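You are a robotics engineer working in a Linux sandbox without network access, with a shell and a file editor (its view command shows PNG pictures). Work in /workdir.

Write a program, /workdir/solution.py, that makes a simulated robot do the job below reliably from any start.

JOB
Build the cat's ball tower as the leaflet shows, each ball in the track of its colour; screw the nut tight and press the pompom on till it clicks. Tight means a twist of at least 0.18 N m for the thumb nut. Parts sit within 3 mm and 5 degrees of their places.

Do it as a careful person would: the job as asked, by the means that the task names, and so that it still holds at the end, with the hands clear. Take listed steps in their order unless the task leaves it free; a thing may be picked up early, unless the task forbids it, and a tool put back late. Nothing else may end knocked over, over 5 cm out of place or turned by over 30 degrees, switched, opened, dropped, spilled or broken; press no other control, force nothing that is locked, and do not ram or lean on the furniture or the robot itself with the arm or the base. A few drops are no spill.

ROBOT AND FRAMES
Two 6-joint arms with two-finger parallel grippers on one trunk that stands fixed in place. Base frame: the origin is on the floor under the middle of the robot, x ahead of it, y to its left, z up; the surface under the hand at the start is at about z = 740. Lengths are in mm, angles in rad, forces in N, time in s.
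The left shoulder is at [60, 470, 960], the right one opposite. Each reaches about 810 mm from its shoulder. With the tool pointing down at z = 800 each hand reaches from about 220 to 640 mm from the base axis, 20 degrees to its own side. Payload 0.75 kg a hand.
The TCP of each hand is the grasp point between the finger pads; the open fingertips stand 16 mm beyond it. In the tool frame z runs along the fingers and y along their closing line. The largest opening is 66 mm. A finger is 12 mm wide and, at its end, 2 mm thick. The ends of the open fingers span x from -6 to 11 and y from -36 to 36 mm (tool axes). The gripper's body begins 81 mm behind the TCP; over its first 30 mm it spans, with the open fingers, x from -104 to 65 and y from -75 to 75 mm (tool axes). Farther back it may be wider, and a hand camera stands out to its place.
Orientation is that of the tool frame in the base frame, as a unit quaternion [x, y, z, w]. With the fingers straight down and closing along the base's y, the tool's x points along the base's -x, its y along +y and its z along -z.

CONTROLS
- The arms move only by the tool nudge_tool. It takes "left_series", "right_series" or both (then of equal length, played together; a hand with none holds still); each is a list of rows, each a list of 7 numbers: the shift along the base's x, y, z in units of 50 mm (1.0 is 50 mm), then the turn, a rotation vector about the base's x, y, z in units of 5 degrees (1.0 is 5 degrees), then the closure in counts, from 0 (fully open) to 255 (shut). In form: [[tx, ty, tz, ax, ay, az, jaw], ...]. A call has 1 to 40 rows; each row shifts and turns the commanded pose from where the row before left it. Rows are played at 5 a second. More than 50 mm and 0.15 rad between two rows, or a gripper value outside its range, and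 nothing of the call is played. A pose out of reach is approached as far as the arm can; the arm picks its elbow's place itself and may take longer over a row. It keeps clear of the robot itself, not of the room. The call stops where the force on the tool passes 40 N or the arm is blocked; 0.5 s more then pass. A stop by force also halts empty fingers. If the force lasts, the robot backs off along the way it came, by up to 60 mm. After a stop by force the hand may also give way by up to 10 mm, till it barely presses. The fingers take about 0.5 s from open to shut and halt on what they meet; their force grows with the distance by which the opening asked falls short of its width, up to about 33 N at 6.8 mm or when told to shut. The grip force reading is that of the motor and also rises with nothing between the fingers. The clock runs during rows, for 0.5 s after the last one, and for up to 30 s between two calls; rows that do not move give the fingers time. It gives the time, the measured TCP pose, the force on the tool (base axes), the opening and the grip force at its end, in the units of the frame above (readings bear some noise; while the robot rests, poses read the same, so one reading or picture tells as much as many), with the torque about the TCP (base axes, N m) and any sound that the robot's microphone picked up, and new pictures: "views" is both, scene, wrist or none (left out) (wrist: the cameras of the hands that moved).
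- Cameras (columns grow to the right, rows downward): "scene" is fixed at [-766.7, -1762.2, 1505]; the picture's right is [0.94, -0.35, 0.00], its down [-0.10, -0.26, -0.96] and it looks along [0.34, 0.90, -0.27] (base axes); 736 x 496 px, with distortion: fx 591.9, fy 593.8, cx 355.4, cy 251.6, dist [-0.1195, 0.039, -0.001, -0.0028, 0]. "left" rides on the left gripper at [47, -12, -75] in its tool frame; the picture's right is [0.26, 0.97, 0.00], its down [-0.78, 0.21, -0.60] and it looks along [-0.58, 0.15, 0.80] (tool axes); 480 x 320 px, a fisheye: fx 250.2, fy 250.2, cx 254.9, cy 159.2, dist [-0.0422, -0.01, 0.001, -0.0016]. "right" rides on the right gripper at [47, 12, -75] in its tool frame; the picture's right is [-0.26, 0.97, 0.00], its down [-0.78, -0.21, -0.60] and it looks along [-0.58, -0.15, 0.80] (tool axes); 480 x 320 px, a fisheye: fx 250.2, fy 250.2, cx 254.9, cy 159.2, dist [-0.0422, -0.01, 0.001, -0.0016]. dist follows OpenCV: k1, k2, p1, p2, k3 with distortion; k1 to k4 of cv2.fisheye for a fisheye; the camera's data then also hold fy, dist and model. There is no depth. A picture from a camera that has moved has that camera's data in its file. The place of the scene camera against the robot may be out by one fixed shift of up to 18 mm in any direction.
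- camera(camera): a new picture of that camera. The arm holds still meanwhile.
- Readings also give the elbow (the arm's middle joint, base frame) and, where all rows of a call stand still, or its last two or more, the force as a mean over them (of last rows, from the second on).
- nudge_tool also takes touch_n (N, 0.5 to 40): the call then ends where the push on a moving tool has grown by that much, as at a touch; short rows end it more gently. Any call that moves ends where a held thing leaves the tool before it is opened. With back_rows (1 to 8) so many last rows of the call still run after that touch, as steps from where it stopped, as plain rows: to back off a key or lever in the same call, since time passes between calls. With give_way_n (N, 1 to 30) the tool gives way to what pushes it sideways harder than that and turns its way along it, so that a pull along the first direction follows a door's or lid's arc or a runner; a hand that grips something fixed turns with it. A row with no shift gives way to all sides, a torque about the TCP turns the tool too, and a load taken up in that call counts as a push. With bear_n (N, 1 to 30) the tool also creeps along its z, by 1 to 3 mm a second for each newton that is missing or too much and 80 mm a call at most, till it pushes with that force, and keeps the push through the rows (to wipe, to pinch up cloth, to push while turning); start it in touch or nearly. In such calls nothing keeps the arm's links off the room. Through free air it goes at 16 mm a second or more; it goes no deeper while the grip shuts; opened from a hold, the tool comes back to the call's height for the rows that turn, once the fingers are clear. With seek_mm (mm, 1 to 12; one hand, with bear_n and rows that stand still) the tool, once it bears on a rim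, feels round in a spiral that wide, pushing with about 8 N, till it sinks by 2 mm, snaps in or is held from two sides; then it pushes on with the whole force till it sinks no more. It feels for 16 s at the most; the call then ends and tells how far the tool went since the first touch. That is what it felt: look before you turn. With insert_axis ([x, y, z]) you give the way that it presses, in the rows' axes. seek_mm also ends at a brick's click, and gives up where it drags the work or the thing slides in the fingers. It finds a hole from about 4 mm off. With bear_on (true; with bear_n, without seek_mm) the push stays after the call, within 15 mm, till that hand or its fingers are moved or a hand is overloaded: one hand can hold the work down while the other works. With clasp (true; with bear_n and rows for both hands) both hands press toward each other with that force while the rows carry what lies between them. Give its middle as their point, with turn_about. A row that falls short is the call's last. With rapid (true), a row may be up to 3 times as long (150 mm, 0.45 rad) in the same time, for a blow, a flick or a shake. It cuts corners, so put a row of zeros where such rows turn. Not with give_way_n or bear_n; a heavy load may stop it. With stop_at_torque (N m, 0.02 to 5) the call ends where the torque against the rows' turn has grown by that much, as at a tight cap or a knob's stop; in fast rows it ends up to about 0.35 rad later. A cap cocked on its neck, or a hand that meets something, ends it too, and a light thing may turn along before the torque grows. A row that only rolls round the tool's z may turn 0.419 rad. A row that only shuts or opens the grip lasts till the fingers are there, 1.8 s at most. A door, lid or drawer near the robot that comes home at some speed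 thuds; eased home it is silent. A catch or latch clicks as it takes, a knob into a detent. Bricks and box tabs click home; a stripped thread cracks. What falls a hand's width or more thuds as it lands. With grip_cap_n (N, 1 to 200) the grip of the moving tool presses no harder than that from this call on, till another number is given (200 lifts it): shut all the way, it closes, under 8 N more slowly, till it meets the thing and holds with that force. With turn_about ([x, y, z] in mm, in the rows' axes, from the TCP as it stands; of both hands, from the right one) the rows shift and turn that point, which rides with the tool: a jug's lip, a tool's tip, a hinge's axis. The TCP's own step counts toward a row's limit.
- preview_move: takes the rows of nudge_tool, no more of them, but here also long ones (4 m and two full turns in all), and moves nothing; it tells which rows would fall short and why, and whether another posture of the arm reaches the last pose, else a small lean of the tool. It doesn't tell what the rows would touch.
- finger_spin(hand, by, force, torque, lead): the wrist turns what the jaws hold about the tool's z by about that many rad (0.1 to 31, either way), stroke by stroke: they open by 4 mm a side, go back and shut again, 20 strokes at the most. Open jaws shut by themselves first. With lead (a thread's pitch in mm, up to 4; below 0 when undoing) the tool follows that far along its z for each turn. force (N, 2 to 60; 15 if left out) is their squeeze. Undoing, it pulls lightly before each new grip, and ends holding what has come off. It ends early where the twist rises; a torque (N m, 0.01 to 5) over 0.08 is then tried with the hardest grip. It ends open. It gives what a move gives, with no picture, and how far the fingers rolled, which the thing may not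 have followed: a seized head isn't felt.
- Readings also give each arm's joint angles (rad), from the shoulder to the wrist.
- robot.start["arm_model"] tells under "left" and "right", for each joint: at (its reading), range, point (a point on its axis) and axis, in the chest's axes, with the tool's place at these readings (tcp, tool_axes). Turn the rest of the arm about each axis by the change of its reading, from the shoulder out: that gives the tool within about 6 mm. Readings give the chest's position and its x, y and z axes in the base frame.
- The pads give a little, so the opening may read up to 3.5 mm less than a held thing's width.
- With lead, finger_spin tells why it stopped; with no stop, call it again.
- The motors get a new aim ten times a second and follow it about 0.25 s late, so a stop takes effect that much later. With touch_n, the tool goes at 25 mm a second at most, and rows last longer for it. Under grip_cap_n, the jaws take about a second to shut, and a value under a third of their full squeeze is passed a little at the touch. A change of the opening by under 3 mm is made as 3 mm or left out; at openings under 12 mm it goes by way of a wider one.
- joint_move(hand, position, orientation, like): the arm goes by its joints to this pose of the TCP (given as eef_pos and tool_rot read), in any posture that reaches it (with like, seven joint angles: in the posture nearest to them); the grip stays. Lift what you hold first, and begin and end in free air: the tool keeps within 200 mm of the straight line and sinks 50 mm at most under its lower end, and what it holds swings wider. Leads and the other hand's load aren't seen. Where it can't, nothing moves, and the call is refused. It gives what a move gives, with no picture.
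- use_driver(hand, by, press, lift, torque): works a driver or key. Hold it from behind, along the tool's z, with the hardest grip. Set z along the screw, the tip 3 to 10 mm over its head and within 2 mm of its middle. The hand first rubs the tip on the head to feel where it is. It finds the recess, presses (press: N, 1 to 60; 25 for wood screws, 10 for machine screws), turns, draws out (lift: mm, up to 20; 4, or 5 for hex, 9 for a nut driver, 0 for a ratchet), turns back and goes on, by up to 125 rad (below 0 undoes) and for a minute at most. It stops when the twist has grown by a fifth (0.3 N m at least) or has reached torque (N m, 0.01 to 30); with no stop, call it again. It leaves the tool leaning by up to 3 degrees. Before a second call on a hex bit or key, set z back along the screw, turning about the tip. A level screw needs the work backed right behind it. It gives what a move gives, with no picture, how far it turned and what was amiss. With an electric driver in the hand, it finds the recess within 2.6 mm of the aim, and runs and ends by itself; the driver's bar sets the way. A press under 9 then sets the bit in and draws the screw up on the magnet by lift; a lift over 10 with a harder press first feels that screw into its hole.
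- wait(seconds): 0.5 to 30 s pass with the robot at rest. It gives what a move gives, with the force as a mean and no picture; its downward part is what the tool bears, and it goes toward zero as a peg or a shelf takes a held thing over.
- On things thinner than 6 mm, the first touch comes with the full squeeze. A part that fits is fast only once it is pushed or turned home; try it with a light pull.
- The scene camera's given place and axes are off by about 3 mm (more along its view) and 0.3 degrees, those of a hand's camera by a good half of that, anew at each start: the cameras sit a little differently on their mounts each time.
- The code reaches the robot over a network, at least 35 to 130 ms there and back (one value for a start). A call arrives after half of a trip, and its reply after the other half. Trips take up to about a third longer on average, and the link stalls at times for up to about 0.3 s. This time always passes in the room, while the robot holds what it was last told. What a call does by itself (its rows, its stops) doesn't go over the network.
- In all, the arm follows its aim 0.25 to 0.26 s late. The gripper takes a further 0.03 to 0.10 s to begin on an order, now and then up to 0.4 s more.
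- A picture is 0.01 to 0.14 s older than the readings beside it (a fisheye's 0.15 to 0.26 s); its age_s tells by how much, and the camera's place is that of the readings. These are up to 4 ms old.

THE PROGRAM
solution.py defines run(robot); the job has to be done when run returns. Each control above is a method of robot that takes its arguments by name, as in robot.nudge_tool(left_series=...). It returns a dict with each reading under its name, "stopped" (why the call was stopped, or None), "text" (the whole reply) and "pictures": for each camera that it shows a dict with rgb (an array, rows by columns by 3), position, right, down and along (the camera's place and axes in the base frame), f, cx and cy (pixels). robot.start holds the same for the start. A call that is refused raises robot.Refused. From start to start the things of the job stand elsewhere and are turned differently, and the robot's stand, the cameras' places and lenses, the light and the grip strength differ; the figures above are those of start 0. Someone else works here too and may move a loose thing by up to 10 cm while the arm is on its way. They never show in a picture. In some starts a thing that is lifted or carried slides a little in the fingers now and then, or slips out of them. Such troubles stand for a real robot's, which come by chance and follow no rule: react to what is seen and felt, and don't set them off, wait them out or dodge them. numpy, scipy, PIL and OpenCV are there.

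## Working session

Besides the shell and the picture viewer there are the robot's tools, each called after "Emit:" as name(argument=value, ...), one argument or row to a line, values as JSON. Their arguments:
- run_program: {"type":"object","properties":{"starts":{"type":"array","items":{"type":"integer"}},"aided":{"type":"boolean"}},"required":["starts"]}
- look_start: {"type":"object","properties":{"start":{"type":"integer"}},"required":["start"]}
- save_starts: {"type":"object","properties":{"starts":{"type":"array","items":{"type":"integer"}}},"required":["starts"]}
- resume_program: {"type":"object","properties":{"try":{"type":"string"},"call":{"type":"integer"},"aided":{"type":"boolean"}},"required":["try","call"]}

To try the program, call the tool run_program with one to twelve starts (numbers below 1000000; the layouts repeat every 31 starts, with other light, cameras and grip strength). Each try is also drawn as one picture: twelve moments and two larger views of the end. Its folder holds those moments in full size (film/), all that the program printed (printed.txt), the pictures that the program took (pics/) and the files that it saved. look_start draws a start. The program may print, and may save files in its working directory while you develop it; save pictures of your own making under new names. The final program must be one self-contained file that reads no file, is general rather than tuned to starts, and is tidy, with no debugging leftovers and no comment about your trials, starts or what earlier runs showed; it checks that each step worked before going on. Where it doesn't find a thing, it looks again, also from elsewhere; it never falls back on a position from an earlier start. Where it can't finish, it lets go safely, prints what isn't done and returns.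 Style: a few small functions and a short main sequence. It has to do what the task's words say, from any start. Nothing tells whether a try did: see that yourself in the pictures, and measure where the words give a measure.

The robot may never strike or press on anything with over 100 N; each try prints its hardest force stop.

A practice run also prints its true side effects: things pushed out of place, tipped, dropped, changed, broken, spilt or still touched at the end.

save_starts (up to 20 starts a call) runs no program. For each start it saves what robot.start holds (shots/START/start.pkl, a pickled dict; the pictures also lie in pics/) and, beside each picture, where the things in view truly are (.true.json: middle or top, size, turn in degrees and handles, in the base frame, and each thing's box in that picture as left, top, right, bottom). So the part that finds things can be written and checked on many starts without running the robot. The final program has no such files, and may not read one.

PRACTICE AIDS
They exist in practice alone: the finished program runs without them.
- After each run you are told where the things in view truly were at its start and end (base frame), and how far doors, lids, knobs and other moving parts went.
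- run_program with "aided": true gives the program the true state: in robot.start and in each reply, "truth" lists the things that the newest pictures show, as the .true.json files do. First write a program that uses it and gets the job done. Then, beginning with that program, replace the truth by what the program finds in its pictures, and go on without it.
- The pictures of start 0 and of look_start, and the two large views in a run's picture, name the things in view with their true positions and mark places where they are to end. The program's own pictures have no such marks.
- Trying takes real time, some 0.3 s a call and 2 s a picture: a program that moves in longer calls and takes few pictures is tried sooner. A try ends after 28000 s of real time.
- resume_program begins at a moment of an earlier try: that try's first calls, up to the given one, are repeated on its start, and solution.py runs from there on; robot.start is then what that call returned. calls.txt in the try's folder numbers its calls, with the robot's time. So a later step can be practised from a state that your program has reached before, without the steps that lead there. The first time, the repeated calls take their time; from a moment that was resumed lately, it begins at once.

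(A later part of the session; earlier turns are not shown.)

View /workdir/tmp/m.png

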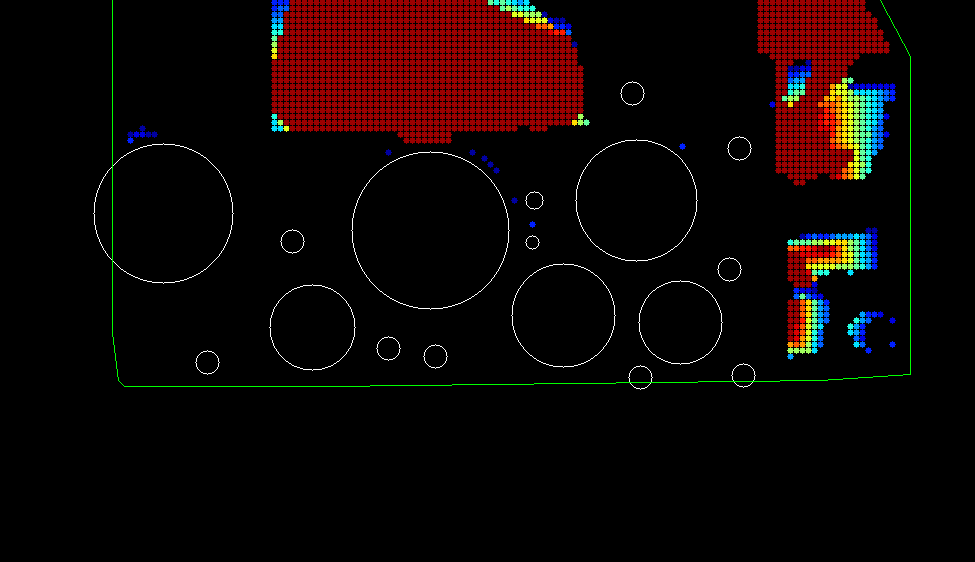

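```bash
cd /workdir; ls; wc -l src/*.py dev/*.py tmp/*.py; cat src/a_head.py src/b_arm.py
```

```text
__pycache__
dev
pics
runs
shots
solution.py
src
start0
tmp
   77 src/a_head.py
  218 src/b_arm.py
  250 src/c_view.py
  191 src/d_scene.py
  234 src/e_steps.py
  145 src/f_finish.py
   66 dev/base0.py
   27 dev/cam0.py
   10 dev/mapv.py
   10 dev/mont.py
   52 dev/off.py
   36 dev/rec.py
    2 dev/sub.py
   33 tmp/ba.py
   38 tmp/cal.py
   26 tmp/col.py
   15 tmp/e1.py
   13 tmp/e2.py
   10 tmp/exp.py
   19 tmp/g.py
   10 tmp/k.py
   17 tmp/probe.py
   19 tmp/t1.py
   19 tmp/t2.py
   59 tmp/t3.py
   59 tmp/t3b.py
   17 tmp/t4.py
   15 tmp/t5.py
   40 tmp/t6.py
   15 tmp/t7.py
    5 tmp/t8.py
 1747 total
"""Builds the cat's ball tower as the leaflet shows.

The hands calibrate themselves on the parts lying on the table. Each part is then
found with a hand camera, gripped with the hand leaning clear of the post, and
carried all the way down to its seat. Lengths are in mm, directions in degrees.
"""
from collections import Counter, namedtuple
from functools import cached_property

import cv2
import numpy as np
from scipy.ndimage import distance_transform_edt, gaussian_filter1d, maximum_filter, minimum_filter1d
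from scipy.optimize import least_squares
from scipy.spatial import cKDTree
from scipy.spatial.transform import Rotation

UP = np.array([0.0, 0.0, 1.0])
TABLE = 740.0
POST_TOP = TABLE + 221.0
SHOULDER = TABLE + 186.0  # where the post narrows
THREAD = TABLE + 200.0  # where the nut's foot meets the thread
PITCH = 1.25
TRAVEL = POST_TOP + 24.0
PLATFORM = 182.0  # the robot's own platform ends short of this x
FULL_OPENING = 66.0


class Failed(Exception):
    """A step did not work."""


# ---------------------------------------------------------------- geometry

def about_z(angle):
    c, s = np.cos(angle), np.sin(angle)
    return np.array([[c, -s, 0], [s, c, 0], [0, 0, 1]])


def about_y(angle):
    c, s = np.cos(angle), np.sin(angle)
    return np.array([[c, 0, s], [0, 1, 0], [-s, 0, c]])


def lean(azimuth, tilt):
    """Tool axes with the fingers `tilt` off the vertical toward `azimuth`, the camera on top."""
    return about_z(np.radians(azimuth + 180)) @ about_y(np.radians(180 + tilt))


def level(azimuth):
    return about_z(np.radians(azimuth))[:, 0]


def bearing(vector):
    return np.degrees(np.arctan2(vector[1], vector[0]))


def wrapped(degrees):
    return (degrees + 180) % 360 - 180


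def unit(vectors):
    return vectors / (np.linalg.norm(vectors, axis=-1, keepdims=True) + 1e-12)


def at_height(point, z):
    return np.array([point[0], point[1], z], float)


def apart(a, b):
    """Distance on the table."""
    return float(np.hypot(a[0] - b[0], a[1] - b[1]))


def turn_between(start, end):
    return Rotation.from_matrix(end @ start.T).as_rotvec()




# ---------------------------------------------------------------- arms

GRIP = np.array([-1.5, 0.0, 9.0])
# Joint offsets, the shoulder's shift, and the hand camera's shift and turn on its mount.
LIKELY_ERRORS = np.repeat([0.012, 0.045, 4.0, 3.0, 0.003], 3)


class Arm:
    """One arm: its kinematics, their calibration, and moves that make up for joint friction.

    Moves steer `held`, a point in tool axes: the middle of the grip, or the foot of a gripped part.
    """

    LOW = np.array([-2.9, -1.6, 0.45, -2.9, 0.27, -2.97])
    HIGH = np.array([2.9, 1.19, 2.9, 2.9, 2.1, 2.97])
    LEVER = np.array([600.0, 600.0, 450.0, 150.0, 200.0, 60.0])
    STIFFNESS = 1000 * np.array([80.0, 190.0, 300.0, 70.0, 100.0, 10.5])  # N mm per rad

    def __init__(self, robot, side):
        self.robot, self.side = robot, side
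        self.sign = 1 if side == "right" else -1
        model = robot.start["arm_model"][side]
        shoulder, elbow, wrist = (np.array(model["point"][i]) for i in (1, 3, 5))
        self.shoulder = shoulder + robot.start["chest position"]
        self.links = [np.linalg.norm(v) for v in (elbow - shoulder, wrist - elbow, model["tcp"] - wrist)]
        self.crook = np.arccos(unit(elbow - shoulder) @ unit(wrist - elbow)) - model["at"][3]
        self.errors = np.zeros(len(LIKELY_ERRORS))
        self.lag_up = np.array([-3, 4, 0, -6, -4, -6]) / 1000
        self.lag_down = np.array([3, 26, 16, 4, 5, 6]) / 1000
        self.opening_asked, self.held = FULL_OPENING, GRIP
        self.read(robot.start)
        tcp, axes = self.forward(self.q)
        picture = robot.start["pictures"][side]
        camera = Rotation.from_matrix(np.column_stack([picture["right"], picture["down"], picture["along"]]))
        self.mount = axes.T @ (picture["position"] - tcp), axes.T @ camera.as_matrix()
        self.aim, self.anchored = self.q.copy(), False

    def forward(self, q):
        swing = about_z(self.sign * q[0])
        forearm = swing @ about_y(q[1] + q[2])
        axes = forearm @ about_z(self.sign * q[3]) @ about_y(q[4]) @ about_z(self.sign * q[5])
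        upper = swing @ about_y(q[1] - self.crook)
        return self.shoulder + np.column_stack([upper[:, 2], forearm[:, 2], axes[:, 2]]) @ self.links, axes

    def inverse(self, tcp, axes):
        upper, fore, hand = self.links
        wrist = tcp - hand * axes[:, 2] - self.shoulder
        bend = np.arccos(np.clip((wrist @ wrist - upper ** 2 - fore ** 2) / (2 * upper * fore), -1, 1))
        swing = np.arctan2(wrist[1], wrist[0])
        lift = (np.arctan2(np.hypot(*wrist[:2]), wrist[2])
                - np.arctan2(fore * np.sin(bend), upper + fore * np.cos(bend)))
        m = (about_z(swing) @ about_y(lift + bend)).T @ axes
        return np.array([self.sign * swing, lift + self.crook, bend - self.crook,
                         self.sign * np.arctan2(m[1, 2], m[0, 2]), np.arccos(np.clip(m[2, 2], -1, 1)),
                         self.sign * np.arctan2(m[2, 1], -m[2, 0])])

    def tool(self, q=None):
        """Where the TCP truly is at these joint readings, and the tool's axes."""
        tcp, axes = self.forward((self.q if q is None else q) + self.errors[:6])
        return tcp + self.errors[6:9], axes

    def pose(self, q=None):
        tcp, axes = self.tool(q)
        return tcp + axes @ self.held, axes

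    def joints(self, point, axes):
        """The joint readings that truly give this pose."""
        return self.inverse(point - axes @ self.held - self.errors[6:9], axes) - self.errors[:6]

    def allows(self, q):
        return bool(np.all(q > self.LOW) and np.all(q < self.HIGH))

    def reaches(self, point, axes):
        return self.allows(self.joints(point, axes))

    def nearest(self, point, axes):
        """The joint readings for a pose, drawn in toward the shoulder if it is too far out."""
        for _ in range(80):
            q = self.joints(point, axes)
            if q[2] > self.LOW[2] - 0.03:
                break
            point = point - 3 * level(self.outward(point))
        return q

    def outward(self, point):
        return bearing(point - self.shoulder)

    def facing(self, point, offset, tilt):
        """Tool axes for a point, turned by `offset` from the arm's own direction."""
        return lean(self.outward(point) + offset, tilt)

    def read(self, reply):
        self.reply = reply
        self.q = self.inverse(np.array(reply[self.side + "_eef_pos"]),
                              Rotation.from_quat(reply[self.side + "_tool_rot"]).as_matrix())
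        self.opening = reply[self.side + "_opening"]
        self.force, self.torque = np.array(reply[self.side + "_contact_force"]), np.array(reply[self.side + "_torque"])

    def lose_aim(self):
        self.aim, self.anchored = self.q - (self.lag_up + self.lag_down) / 2, False

    def anchor(self):
        """Sets the commanded pose to a known value. Only in free air."""
        self.lose_aim()
        self.aim[2] = max(self.aim[2], 0.35)
        tcp, axes = self.forward(self.aim)
        self.read(self.robot.joint_move(hand=self.side, position=tcp.tolist(),
                                        orientation=Rotation.from_matrix(axes).as_quat().tolist(),
                                        like=np.insert(self.aim, 2, 0).tolist()))
        self.anchored = True

    def play(self, aims, rest=2, **options):
        """Commands these joint aims, a row each. Tells whether they ran to the end."""
        jaw = float(np.clip(255 * (1 - self.opening_asked / FULL_OPENING), 0, 255))
        rows, (tcp, axes) = [], self.forward(self.aim)
        for aim in aims:
            next_tcp, next_axes = self.forward(aim)
            shift, turn = next_tcp - tcp, turn_between(axes, next_axes)
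            parts = int(max(np.linalg.norm(shift) / 48, np.linalg.norm(turn) / 0.145)) + 1
            rows += [[*(shift / 50 / parts).tolist(), *(np.degrees(turn) / 5 / parts).tolist(), jaw]] * parts
            tcp, axes, self.aim = next_tcp, next_axes, aim
        rows += [[0, 0, 0, 0, 0, 0, jaw]] * rest
        for first in range(0, len(rows), 40):
            self.read(self.robot.nudge_tool(**{self.side + "_series": rows[first:first + 40]}, **options))
            if self.reply["stopped"] or "short by" in self.reply["text"]:
                self.lose_aim()
                return False
        return True

    def touching(self):
        """Whether the force is more than friction and a carried load account for."""
        return self.force[2] > 5 or np.linalg.norm(self.force) > 11

    def follow(self, path, free=True, **options):
        """Moves through joint readings, leading each joint by the lag it shows in its direction."""
        lag, passed, heading, aims = self.q - self.aim, self.q, np.zeros(6), []
        for q in path:
            moving = np.abs(q - passed) * self.LEVER > 0.3
            heading = np.where(moving, np.sign(q - passed), heading)
            passed = np.where(moving, q, passed)
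            lag = np.where(heading > 0, self.lag_up, np.where(heading < 0, self.lag_down, lag))
            aims.append(np.maximum(passed - lag, self.LOW - 0.1))
        whole = self.play(aims, **options)
        if whole and free and not self.touching():
            lag = np.clip(self.q - self.aim, -0.08, 0.08)
            self.lag_up = np.where(heading > 0, lag, np.minimum(self.lag_up, lag))
            self.lag_down = np.where(heading < 0, lag, np.maximum(self.lag_down, lag))
        return whole

    def line(self, start, end, step):
        """Joint readings along the straight line between two poses."""
        turn = turn_between(start[1], end[1])
        count = int(max(np.linalg.norm(end[0] - start[0]), 300 * np.linalg.norm(turn)) / step) + 1
        return [self.nearest(start[0] + s * (end[0] - start[0]), Rotation.from_rotvec(s * turn).as_matrix() @ start[1])
                for s in np.arange(1, count + 1) / count]

    def route(self, point, axes, height, step=30):
        """Joint readings that lead up to `height`, across, and down to a pose."""
        here = self.pose()
        up = self.line(here, (at_height(here[0], max(height, here[0][2])), here[1]), step)
        over = at_height(point, max(height, point[2])), axes
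        end = self.nearest(*over)
        count = int(np.linalg.norm((end - up[-1]) * np.maximum(self.LEVER, 230)) / step) + 1
        return up + list(np.linspace(up[-1], end, count + 1)) + [end] + self.line(over, (point, axes), step)

    def go(self, point, axes=None, step=15, **options):
        """Moves in a straight line."""
        here = self.pose()
        return self.follow(self.line(here, (point, here[1] if axes is None else axes), step), **options)

    def travel(self, point, axes, height=TRAVEL):
        if not self.follow(self.route(point, axes, height)):
            raise Failed(f"the {self.side} arm was stopped on its way")

    def settle(self, point, axes, within, tries=6):
        """Corrects until the pose is met within so many mm."""
        for _ in range(tries):
            now, now_axes = self.pose()
            if max(np.linalg.norm((now - point) * [1, 1, 0.7]), 50 * np.linalg.norm(turn_between(now_axes, axes))) < within:
                return
            if not self.follow([self.nearest(point, axes)]) or np.linalg.norm(self.force) > 14:
                raise Failed(f"the {self.side} hand met something")

    def sink(self, point, axes, step=30, within=1.5):
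        """Goes down to a point step by step. Tells whether it got there before it met something."""
        for _ in range(int((self.pose()[0][2] - point[2]) / step) + 5):
            z = self.pose()[0][2]
            if z < point[2] + within:
                return True
            whole = self.go(at_height(point, max(z - step, point[2])), axes, step=step / 3)
            log('      sink', self.pose()[0] - at_height(point, max(z - step, point[2])), round(self.pose()[0][2]), self.force)
            if not whole or self.force[2] > 5:
                break
        return self.pose()[0][2] < point[2] + within

    def strain(self, force):
        """By how much the joints must be led for the held point to push with this force."""
        here = self.pose()[0]
        levers = np.array([self.pose(self.q + step)[0] - here for step in 1e-4 * np.eye(6)]) / 1e-4
        return levers @ force / self.STIFFNESS

    def push(self, point, axes, force, **options):
        """Aims at a pose, and leans into the held point with this force."""
        return self.play([self.nearest(point, axes) - (self.lag_up + self.lag_down) / 2 + self.strain(force)], **options)

    def set_opening(self, opening, **options):
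        self.opening_asked = opening
        self.play([], rest=3, **options)

    def look(self):
        self.play([], rest=1, views="wrist")
        return View(self)

    def park(self):
        home = self.shoulder + [270, 0, 80]
        self.travel(home, self.facing(home, 180, 0))
```

```bash
cd /workdir; cat src/c_view.py src/d_scene.py
```

```text
# ---------------------------------------------------------------- parts

class Kind:
    """A round part. `paint` is a word, or a hue with its range of saturation and its least brightness.

    `edges` are its outlines, each made of (radius, height) circles; a hole's radius is negative.
    It is searched for at the height `face`, and gripped at the height `grip`, where it is `width` wide.
    """

    def __init__(self, name, paint, radius, height, edges, face, grip=0.0, width=30.0, floor=0.0):
        self.name, self.paint, self.radius, self.height = name, paint, radius, height
        self.edges = [np.array(circles, float) for circles in edges]
        self.face, self.grip, self.width, self.floor = face, grip, width, floor


def track(name, hue, radius):
    return Kind(name, (hue, 0.3, 2, 0), radius, 20, [[(radius, 16), (radius, 1)], [(-6.3, 20)]], 12, grip=15, floor=3)


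def ball(name, paint, radius=16):
    latitudes = np.radians(np.arange(-70, 71, 5))
    circles = [0, radius] + (radius - 0.2) * np.column_stack([np.cos(latitudes), np.sin(latitudes)])
    return Kind(name, paint, radius, 2 * radius, [circles], radius, grip=radius, width=2 * radius)


BASE = Kind("base", (217, 0.3, 2, 0), 106, 27, [[(106, 23.8), (106, 5)]], 18, floor=10)
TRACKS = [track("green track", 130, 94), track("yellow track", 50, 82), track("orange track", 20, 70)]
BALLS = [ball(colour + " ball", (hue, 0.14, 0.66, 1.1))
         for colour, hue in (("blue", 210), ("green", 128), ("yellow", 54), ("orange", 31))]
ROOF = Kind("roof", (0, 0.3, 2, 0), 58, 18, [[(57.9, 1.8)], [(-6.3, 18)]], 3, grip=19)
SPACER = Kind("spacer", "white", 17, 22, [[(17.1, 22)], [(-6.3, 22)]], 22, grip=14, width=34)
NUT = Kind("nut", "black", 16, 14, [[(15.7, z) for z in range(0, 15, 2)]], 10, grip=10.5, width=32)
POMPOM, CAP = ball("pompom", (335, 0.14, 2, 0), 10), ball("cap", (275, 0.14, 2, 0), 12)
CAP_LENGTH, TEASER = 22.0, 56.0  # the teaser's length is that from the cap's middle to the pompom's
STAND = Kind("stand", "white", 56, 8, [], 8)
POST = Kind("post", None, 6, POST_TOP - TABLE, [], 0, grip=55, width=12)
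DISCS = [BASE, *TRACKS, ROOF]


# ---------------------------------------------------------------- pictures

FINGER = np.array([(-6, 0, 17), (-6, 3, 17), (3, 0, 17), (3, 3, 17), (26, 3, -38), (26, 22, -38), (30, 24, -50),
                   (22, 4, -66), (-26, 3, -47), (-22, 4, -66), (22, 26, -66)], float)
AROUND = np.array([level(azimuth) for azimuth in range(0, 360, 5)])


def ramp(values, low, high):
    return np.clip((values - low) / (high - low), 0, 1)


def square(middle, reach, cell):
    """A level grid of points."""
    steps = cell * np.arange(-int(reach / cell), int(reach / cell) + 1)
    return middle + np.stack(np.meshgrid(steps, steps, [0], indexing="ij"), -1)[:, :, 0]


class View:
    """A hand camera's picture, with the joint readings at which it was taken."""

    def __init__(self, arm):
        picture = arm.reply["pictures"][arm.side]
        self.arm, self.q = arm, arm.q
        self.focal = np.array([picture["f"], picture["fy"]])
        self.middle = np.array([picture["cx"], picture["cy"]])
        self.lens = np.r_[picture["dist"][::-1], 1.0]
        rgb = cv2.GaussianBlur(picture["rgb"].astype(np.float32), (0, 0), 0.6)
        self.clear = self.free_of_fingers(rgb.shape[:2], arm.opening)
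        self.grey = self.table_colour(rgb)
        self.rgb = rgb / self.grey
        hue, self.saturation, self.value = cv2.split(cv2.cvtColor(self.rgb, cv2.COLOR_RGB2HSV))
        # A burnt-out pixel takes the hue of the nearest sound one.
        self.hue = hue[tuple(distance_transform_edt(rgb.max(2) > 249, return_distances=False, return_indices=True))]

    def camera(self):
        (tcp, axes), (position, turn), errors = self.arm.tool(self.q), self.arm.mount, self.arm.errors
        return tcp + axes @ (position + errors[9:12]), axes @ cv2.Rodrigues(errors[12:])[0] @ turn

    def through_lens(self, points):
        radius = np.hypot(points[..., :1], points[..., 1:2]) + 1e-9
        angle = np.minimum(np.arctan2(radius, points[..., 2:]), 1.6)
        return self.middle + self.focal * points[..., :2] / radius * angle * np.polyval(self.lens, angle ** 2)

    def pixels(self, points):
        position, axes = self.camera()
        return self.through_lens((points - position) @ axes)

    def free_of_fingers(self, shape, opening):
        clear = np.zeros(shape, np.uint8)
        cv2.circle(clear, tuple(self.middle.astype(int).tolist()), int(0.98 * self.focal[0]), 1, -1)
        for side in (1, -1):
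            corners = (FINGER + [0, opening / 2, 0]) * [1, side, 1]
            points = np.linspace(corners, np.roll(corners, 1, 0), 4).reshape(-1, 3)
            outline = self.through_lens((points - self.arm.mount[0] - self.arm.errors[9:12]) @ self.arm.mount[1])
            cv2.fillConvexPoly(clear, cv2.convexHull(outline.astype(np.int32)), 0)
        return cv2.erode(clear, np.ones((9, 9), np.uint8))

    def table_colour(self, rgb):
        """The commonest grey under the hand, which sets white balance and brightness."""
        points = square(at_height(self.camera()[0], TABLE), 400, 8)
        colours, seen = self.sample(rgb, points)
        colours = colours[seen & (points[..., 0] > 280)]
        grey = colours[(np.ptp(colours, axis=1) < 0.25 * colours.max(1)) & (colours.max(1) > 60)]
        return np.median(grey, 0) if len(grey) > 20 else np.full(3, 130, np.float32)

    def sample(self, image, points, slant=58):
        """The image at a grid of points, and which of them are in sight from above."""
        columns, rows = np.moveaxis(self.pixels(points).astype(np.float32), -1, 0)
        steep = unit(self.camera()[0] - points)[..., 2] > np.cos(np.radians(slant))
        seen = cv2.remap(self.clear, columns, rows, cv2.INTER_NEAREST) > 0
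        return cv2.remap(image, columns, rows, cv2.INTER_LINEAR), seen & steep

    def likeness(self, paint):
        """From 0 to 1, how much each pixel looks like this paint."""
        if paint == "white":
            return ramp(self.value, 1.05, min(1.35, 245 / self.grey.max() + 0.06)) * ramp(self.saturation, 0.2, 0.12)
        if paint == "black":
            return ramp(self.value, 0.6, 0.42)
        hue, least, most, bright = paint
        off = np.abs(wrapped(self.hue - hue))
        return (ramp(off, *((13, 8) if hue < 90 else (24, 14))) * ramp(self.value, bright - 0.12, bright + 0.12)
                * ramp(self.saturation, 0.6 * least, 1.4 * least) * ramp(self.saturation, most + 0.06, most - 0.06))

    @cached_property
    def bare(self):
        """Where the picture shows the table's even grey."""
        grey = (self.saturation < np.minimum(0.25 * (self.value - 0.4), 0.12)) & (self.value < 1.22)
        even = cv2.morphologyEx(self.value, cv2.MORPH_GRADIENT, np.ones((3, 3))) < 0.1
        return cv2.dilate(cv2.erode((grey & even).astype(np.float32), np.ones((5, 5))), np.ones((7, 7)))

    def strength(self, paint):
        """An image that falls evenly across the edge of a part of this paint."""
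        if paint in ("white", "black"):
            return self.rgb.mean(2) * (1 if paint == "white" else -1)
        hue = 315 if paint is ROOF.paint else paint[0]  # tells the red roof from the orange track under it
        return self.rgb @ np.cos(np.radians(hue - np.array([0, 120, 240]))).astype(np.float32)

    def edge(self, strength, circles, place, reach):
        """Rays through one edge, sought within `reach` of where it would be, their circles, and the count in sight."""
        position, axes = self.camera()
        pixel = np.linalg.norm(place - position) / self.focal[0]
        ways = AROUND[::int(np.clip(24 * pixel / abs(circles[:, 0]).max(), 1, 4))]
        extent = ((ways @ (place - position))[:, None] + circles[:, 0]) / (position[2] - place[2] - circles[:, 1])
        outer = circles[extent.argmax(1)]
        rims = place + outer[:, :1] * ways + outer[:, 1:] * UP
        reach = min(reach, 0.7 * abs(circles[:, 0]).max()) + 2 * pixel
        steps = np.arange(-reach, reach, pixel / 4)
        values, seen = self.sample(strength, rims[:, None] + steps[:, None] * ways[:, None], 70)
        seen = minimum_filter1d(seen, 17, axis=1)
        if len(circles) == 2:
            # A wall that is seen nearly edge-on blurs into its rim.
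            slant = -(unit(rims - position) * ways).sum(1)
            seen &= ((slant < 0.02) | (slant > 0.42))[:, None]
        fall = -4 * gaussian_filter1d(values, 2.5, axis=1, order=1, mode="nearest") * seen
        peak, rows = fall.argmax(1), np.arange(len(ways))
        sharp = (fall[rows, peak] > 0.03) & minimum_filter1d(seen, 7, axis=1, mode="constant")[rows, peak]
        rays = (rims + steps[peak, None] * ways - position) @ axes
        return rays[sharp], np.abs(outer[sharp]), [seen[:, len(steps) // 2].sum()]

    def outline(self, kind, place, reach):
        strength = self.strength(kind.paint)
        return [np.concatenate(x) for x in zip(*(self.edge(strength, circles, place, reach) for circles in kind.edges))]

    def gaps(self, outline, place):
        """By about how many pixels an outline misses a part standing at this place."""
        position, axes = self.camera()
        rays, circles = outline[0] @ axes.T, outline[1]
        hits = rays * ((place[2] + circles[:, 1] - position[2]) / rays[:, 2])[:, None]
        spokes = (position + hits - place) * [1, 1, 0]
        length, distance = np.linalg.norm(spokes, axis=1), np.linalg.norm(hits, axis=1)
        across = np.sqrt(1 - ((spokes * hits).sum(1) / length / distance) ** 2)
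        return (length - circles[:, 0]) * across * self.focal[0] / distance


def ring_mean(values, seen, inner, outer):
    """The mean over a ring round each cell, and the share of the ring that is seen."""
    radius = np.linalg.norm(square(np.zeros(3), outer, 1), axis=2)
    ring = ((radius >= inner) & (radius <= outer)).astype(np.float32)
    total, count = (cv2.filter2D(image.astype(np.float32), -1, ring / ring.sum(), borderType=cv2.BORDER_CONSTANT)
                    for image in (values * seen, seen))
    return total / np.maximum(count, 0.05), count


def spot(views, kind, middle, reach):
    """(score, place) of the patches of a part's colour and size round `middle`, the best first."""
    radius, height = kind.radius, kind.face
    cell = radius / (12 if radius > 30 else 8 if reach < 200 else 5)
    points = square(middle + height * UP, reach + 1.5 * radius, cell)
    values, seen = np.array([view.sample(view.likeness(kind.paint), points) for view in views]).swapaxes(0, 1)
    count = seen.sum(0)
    values, seen, size = (values * seen).sum(0) / np.maximum(count, 1), count > 0, radius / cell
    inside, share = ring_mean(values, seen, 0.5 * size, 0.88 * size)
    score = (inside - ring_mean(values, seen, 1.15 * size, 1.45 * size)[0]) * (share > 0.45)
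    if kind is SPACER:
        score *= 1 - ring_mean(values, seen, 0, 0.2 * size)[0]
    peaks = (score > 0.3) & (score == maximum_filter(score, int(2 * size)))
    peaks &= np.linalg.norm(points - middle - height * UP, axis=2) <= reach
    return sorted(zip(score[peaks], points[peaks] - height * UP), key=lambda peak: -peak[0])


def silhouette(views, kind, place):
    """The middle of a part that lies on its side, and the share of it that shows."""
    points = square(place + kind.face * UP, 2.2 * kind.radius, 0.5)
    values, seen = np.array([view.sample(view.likeness(kind.paint), points) for view in views]).swapaxes(0, 1)
    patch = points[(values * seen).sum(0) > 0.5 * np.maximum(seen.sum(0), 1), :2].astype(np.float32)
    if len(patch) < 200:
        return place, 0.0
    area, x, y = map(cv2.moments(cv2.convexHull(patch)).get, ("m00", "m10", "m01"))
    return np.array([x / area, y / area, place[2]]), min(area / (2 * kind.radius) ** 2, 1)


def fit(views, kind, place, reach=4.0, free_height=False):
    """A part's place from its outline, and the share of the outline in sight that agrees."""
    if kind is CAP:
        return silhouette(views, kind, place)
    axes = np.eye(3)[:3 if free_height else 2]
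    for width in (reach, max(reach / 2, 2), 2):
        outlines = [(view, view.outline(kind, place, width)) for view in views]

        def gaps(shift):
            return np.concatenate([view.gaps(outline, place + shift @ axes) for view, outline in outlines])
        if sum(len(outline[0]) for _, outline in outlines) < 12:
            return place, 0.0
        result = least_squares(gaps, np.zeros(len(axes)), loss="cauchy", f_scale=0.35 * width)
        place = place + result.x @ axes
    return place, np.sum(np.abs(result.fun) < 1.4) / max(sum(outline[2].sum() for _, outline in outlines), 20)


def calibrate(arms, sightings):
    """Fits the arms' errors so that all sightings (view, kind, place) of each part agree."""
    kinds = list(dict.fromkeys(kind for _, kind, _ in sightings))
    places = {name: np.median([place for _, kind, place in sightings if kind is name], 0) for name in kinds}
    for reach in (None, 5.0, 2.5):
        outlines = [(view, kind, view.outline(kind, places[kind] if reach else place, reach or 2.5))
                    for view, kind, place in sightings]

        def gaps(x):
            for arm, errors in zip(arms, x[:len(arms) * len(LIKELY_ERRORS)].reshape(len(arms), -1)):
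                arm.errors = errors * LIKELY_ERRORS
            for name, xy in zip(kinds, x[len(arms) * len(LIKELY_ERRORS):].reshape(-1, 2)):
                places[name] = at_height(10 * xy, TABLE)
            misses = np.concatenate([view.gaps(outline, places[name]) for view, name, outline in outlines])
            scale = 0.7 if reach else 3.0
            return np.r_[scale * np.sign(misses) * np.sqrt(np.log1p((misses / scale) ** 2)),
                         x[:len(arms) * len(LIKELY_ERRORS)]]
        start = np.concatenate([arm.errors / LIKELY_ERRORS for arm in arms] + [places[name][:2] / 10 for name in kinds])
        result = least_squares(gaps, start, max_nfev=25)
        misses = gaps(result.x)
    return places, misses


# ---------------------------------------------------------------- the table

# Where each hand looks from: x and y from the base, the hand's offset and its tilt.
LOOKOUTS = {"left": [(-130, 300, 60, 35), (10, 280, 35, 45), (-130, 120, 45, 35), (-150, -30, 20, 45),
                     (-50, 30, -15, 47), (-130, 120, -45, 35), (10, 280, -35, 45)],
            "right": [(-130, -380, 60, 35), (20, -390, 35, 45), (170, -330, 20, 45), (20, -190, 50, 45),
                      (-130, 0, 25, 40), (-30, -30, -25, 45), (-140, -180, -70, 30), (120, -330, -25, 45),
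                      (-60, -420, -40, 40)]}


def block(xs, ys, zs):
    steps = [np.linspace(low, high, int((high - low) / 13) + 2) for low, high in (xs, ys, zs)]
    return np.stack(np.meshgrid(*steps), -1).reshape(-1, 3)


BODY = np.vstack([block((-25, 25), (-75, 75), (-94, -81)), block((25, 65), (-30, 30), (-91, -78)),
                  block((-101, -25), (-26, 26), (-109, -96)), block((-111, -90), (-26, 26), (-140, -117))])


def hand_points(opening):
    finger = np.linspace(FINGER[[0, 1, 2, 3, 3, 1]], FINGER[[8, 9, 4, 4, 5, 6]], 8).reshape(-1, 3) + [0, opening / 2, 0]
    return np.vstack([finger, finger * [1, -1, 1], BODY])


def solid(place, radius, height):
    """Points that fill an upright cylinder."""
    rings = np.vstack([r * AROUND[::max(1, int(60 / (r + 5)))] for r in np.arange(radius, 0, -7)])
    return np.vstack([place + rings + z * UP for z in np.arange(height, 0, -8)])


def seen_through(views, points):
    """Behind which of these points the pictures show bare table."""
    bare, seen = np.array([view.sample(view.bare, points) for view in views]).swapaxes(0, 1)
    return (bare * seen).sum(0) > np.maximum(0.35 * seen.sum(0), 0.5)


class Part:
    def __init__(self, kind, place):
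        self.kind, self.place = kind, place


class Scene:
    """What is where: the tower so far, the loose parts, and all else that stands on the table."""

    def __init__(self, robot):
        self.left, self.right = self.arms = Arm(robot, "left"), Arm(robot, "right")
        self.base, self.stack, self.parts, self.clutter = None, [BASE], [], np.zeros((0, 3))
        self.wanted = [*TRACKS, ROOF, *BALLS, NUT, CAP, POMPOM] + [SPACER] * 4
        self.nut_turned = 0.0

    def foot(self, storey):
        """The height at which a part of the tower stands, or the next one will."""
        z = TABLE + sum(kind.height for kind in self.stack[:storey])
        return max(z, THREAD - PITCH * self.nut_turned / 360) if ROOF in self.stack[:storey] else z

    def top(self):
        return self.foot(len(self.stack))

    def part(self, kind):
        for part in self.parts:
            if part.kind is kind:
                return part
        raise Failed(f"the {kind.name} was not found")

    def used(self, part):
        self.parts.remove(part)
        self.wanted.remove(part.kind)

    def give_way_to(self, arm):
        other = self.left if arm is self.right else self.right
        if apart(other.pose()[0], other.shoulder + [270, 0, 0]) > 40:
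            other.park()

    def find_base(self):
        for arm, x, y in ((self.right, 350, -130), (self.left, 350, 80), (self.right, 350, -330)):
            point = np.array([x, y, TRAVEL + 30])
            arm.travel(point, arm.facing(point, -25 * arm.sign, 45))
            found = spot([arm.look()], BASE, point * [1, 1, 0] + [150, 0, TABLE], 300)
            arm.park()
            if found and found[0][0] > 0.6:
                self.base = found[0][1]
                return
        raise Failed("the tower's base was not found")

    def look_round(self, arms):
        views = []
        for arm in arms:
            arm.opening_asked = FULL_OPENING
            for x, y, offset, tilt in LOOKOUTS[arm.side]:
                point = at_height(self.base + [x, y, 0], TRAVEL + 12)
                arm.travel(point, arm.facing(point, offset, tilt))
                views.append(arm.look())
            arm.park()
        return views

    def survey(self):
        """Finds the base, calibrates the arms on the round parts, and maps the table."""
        for arm in self.arms:
            arm.anchor()
            arm.park()
        self.find_base()
        views, sightings = self.look_round(self.arms), []
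        for view in views:
            for kind in DISCS:
                for score, place in spot([view], kind, at_height(view.camera()[0], TABLE), 400)[:1]:
                    place, agreed = fit([view], kind, place, 14, free_height=True)
                    if score > 0.6 and agreed > 0.6 and abs(place[2] - TABLE) < 45:
                        sightings.append((view, kind, place))
        places, misses = calibrate(self.arms, sightings)
        log('cal', len(sightings), np.median(np.abs(misses)), *[np.r_[np.degrees(a.errors[:6]), a.errors[6:12]] for a in self.arms])
        self.base = places.get(BASE, self.base)
        self.map_table(views)

    def map_table(self, views):
        """Finds the loose parts. Clutter is whatever else hides the bare table."""
        grid = square(self.base, 640, 8)
        layers = [(grid + z * UP, seen_through(views, grid + z * UP)) for z in range(0, 160, 10)]
        free = cv2.morphologyEx(layers[0][1].astype(np.uint8), cv2.MORPH_OPEN, np.ones((2, 2)))
        patches = cv2.connectedComponents(cv2.dilate(free, np.ones((2, 2))), connectivity=4)[1]
        largest = np.argmax(np.bincount(patches[free > 0]))
        self.outline = cv2.convexHull(grid[(patches == largest) & (free > 0), :2].astype(np.float32))
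        self.parts = [Part(kind, place) for kind, count in Counter(self.wanted).items()
                      for place in self.locate(views, kind, self.base, 700)[:count]]
        self.parts += [Part(STAND, place) for _, place in spot(views, STAND, self.base + [-100, -300, 0], 200)[:1]]
        blocked = (free == 0) & (np.apply_along_axis(self.inland, 2, grid) > 20)
        for part in self.parts + [Part(BASE, self.base)]:
            blocked &= np.linalg.norm(grid - part.place, axis=2) > part.kind.radius + (24 if part.kind is STAND else 12)
        clutter = []
        for points, free in layers:
            blocked &= ~free
            clutter.append(points[blocked] + 5 * UP)
        self.clutter = np.vstack(clutter)
        log('parts', [(p.kind.name, p.place.round()) for p in self.parts], len(self.clutter))

    def inland(self, point):
        """How far a point lies within the table's edge."""
        return cv2.pointPolygonTest(self.outline, (float(point[0]), float(point[1])), True)

    def locate(self, views, kind, middle, reach):
        """Places of the loose parts of this kind that these pictures show, the surest first."""
        found = []
        for score, place in [peak for peak in spot(views, kind, middle, reach) if self.inland(peak[1]) > -45][:10]:
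            place, share = fit(views, kind, place, 5, free_height=kind in BALLS and len(views) > 1)
            log('    cand', kind.name, round(score, 2), round(share, 2), place.round())
            if share > 0.3 and abs(place[2] - TABLE) < 12 and apart(place, self.base) > BASE.radius:
                found.append((score * share, place))
        return [place for _, place in sorted(found, key=lambda item: -item[0])]

    def obstacles(self, without=(), tower=True):
        solids = [solid(part.place, part.kind.radius, part.kind.height) for part in self.parts if part not in without]
        if tower:
            solids += [solid(at_height(self.base, self.foot(storey)), kind.radius, kind.height)
                       for storey, kind in enumerate(self.stack)]
            solids.append(solid(self.base, 6, POST_TOP - TABLE))
        return cKDTree(np.vstack([self.clutter, *solids]))

    def free_places(self, radius, obstacles, swept=False):
        """Places on the table with this much room; if `swept`, also all the way from the tower."""
        places = square(self.base, 200 if swept else 450, 6 if swept else 15).reshape(-1, 3)
        places = places[(places[:, 0] > PLATFORM + radius) & [self.inland(place) > radius - 15 for place in places]]
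        ways = np.linspace(places, self.base, 5)[:4] if swept else places[None]
        return places[obstacles.query(ways + 10 * UP)[0].min(0) > radius + 6]


def crowding(obstacles, points, margin=22.0):
    """Grows as these points come within the margin of anything."""
    gaps = obstacles.query(points, distance_upper_bound=margin)[0]
    return float(np.sum((1 - np.minimum(gaps, margin) / margin) ** 3))


Stance = namedtuple("Stance", "cost axes tilt sign")


# The wrist's roll ends near the arm's own direction, so a hand stays on one side of it.
OFFSETS = {1: np.arange(13, 180, 6), -1: -np.arange(13, 180, 6), 0: np.r_[13:348:6, -13]}


def stances(arm, point, tilts, opening, obstacles, rise, offsets=OFFSETS[0]):
    """The ways to lean at a point and to rise from it, the roomiest first."""
    found, hand = [], hand_points(opening) - GRIP
    for tilt in tilts:
        for offset in wrapped(np.array(offsets)):
            axes = arm.facing(point, offset, tilt)
            points, joints = point + hand @ axes.T, [arm.joints(point + z * UP, axes) for z in np.linspace(0, rise, 4)]
            if points[:, 0].min() > PLATFORM and all(map(arm.allows, joints)):
                stretch = max(0.8 - min(q[2] for q in joints), 0)
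                cost = crowding(obstacles, points) + abs(abs(offset) - 25) / 200 + abs(tilt - tilts[0]) / 100 + 3 * stretch
                found.append(Stance(cost, axes, tilt, int(np.sign(offset))))
    return sorted(found, key=lambda stance: stance.cost)
```

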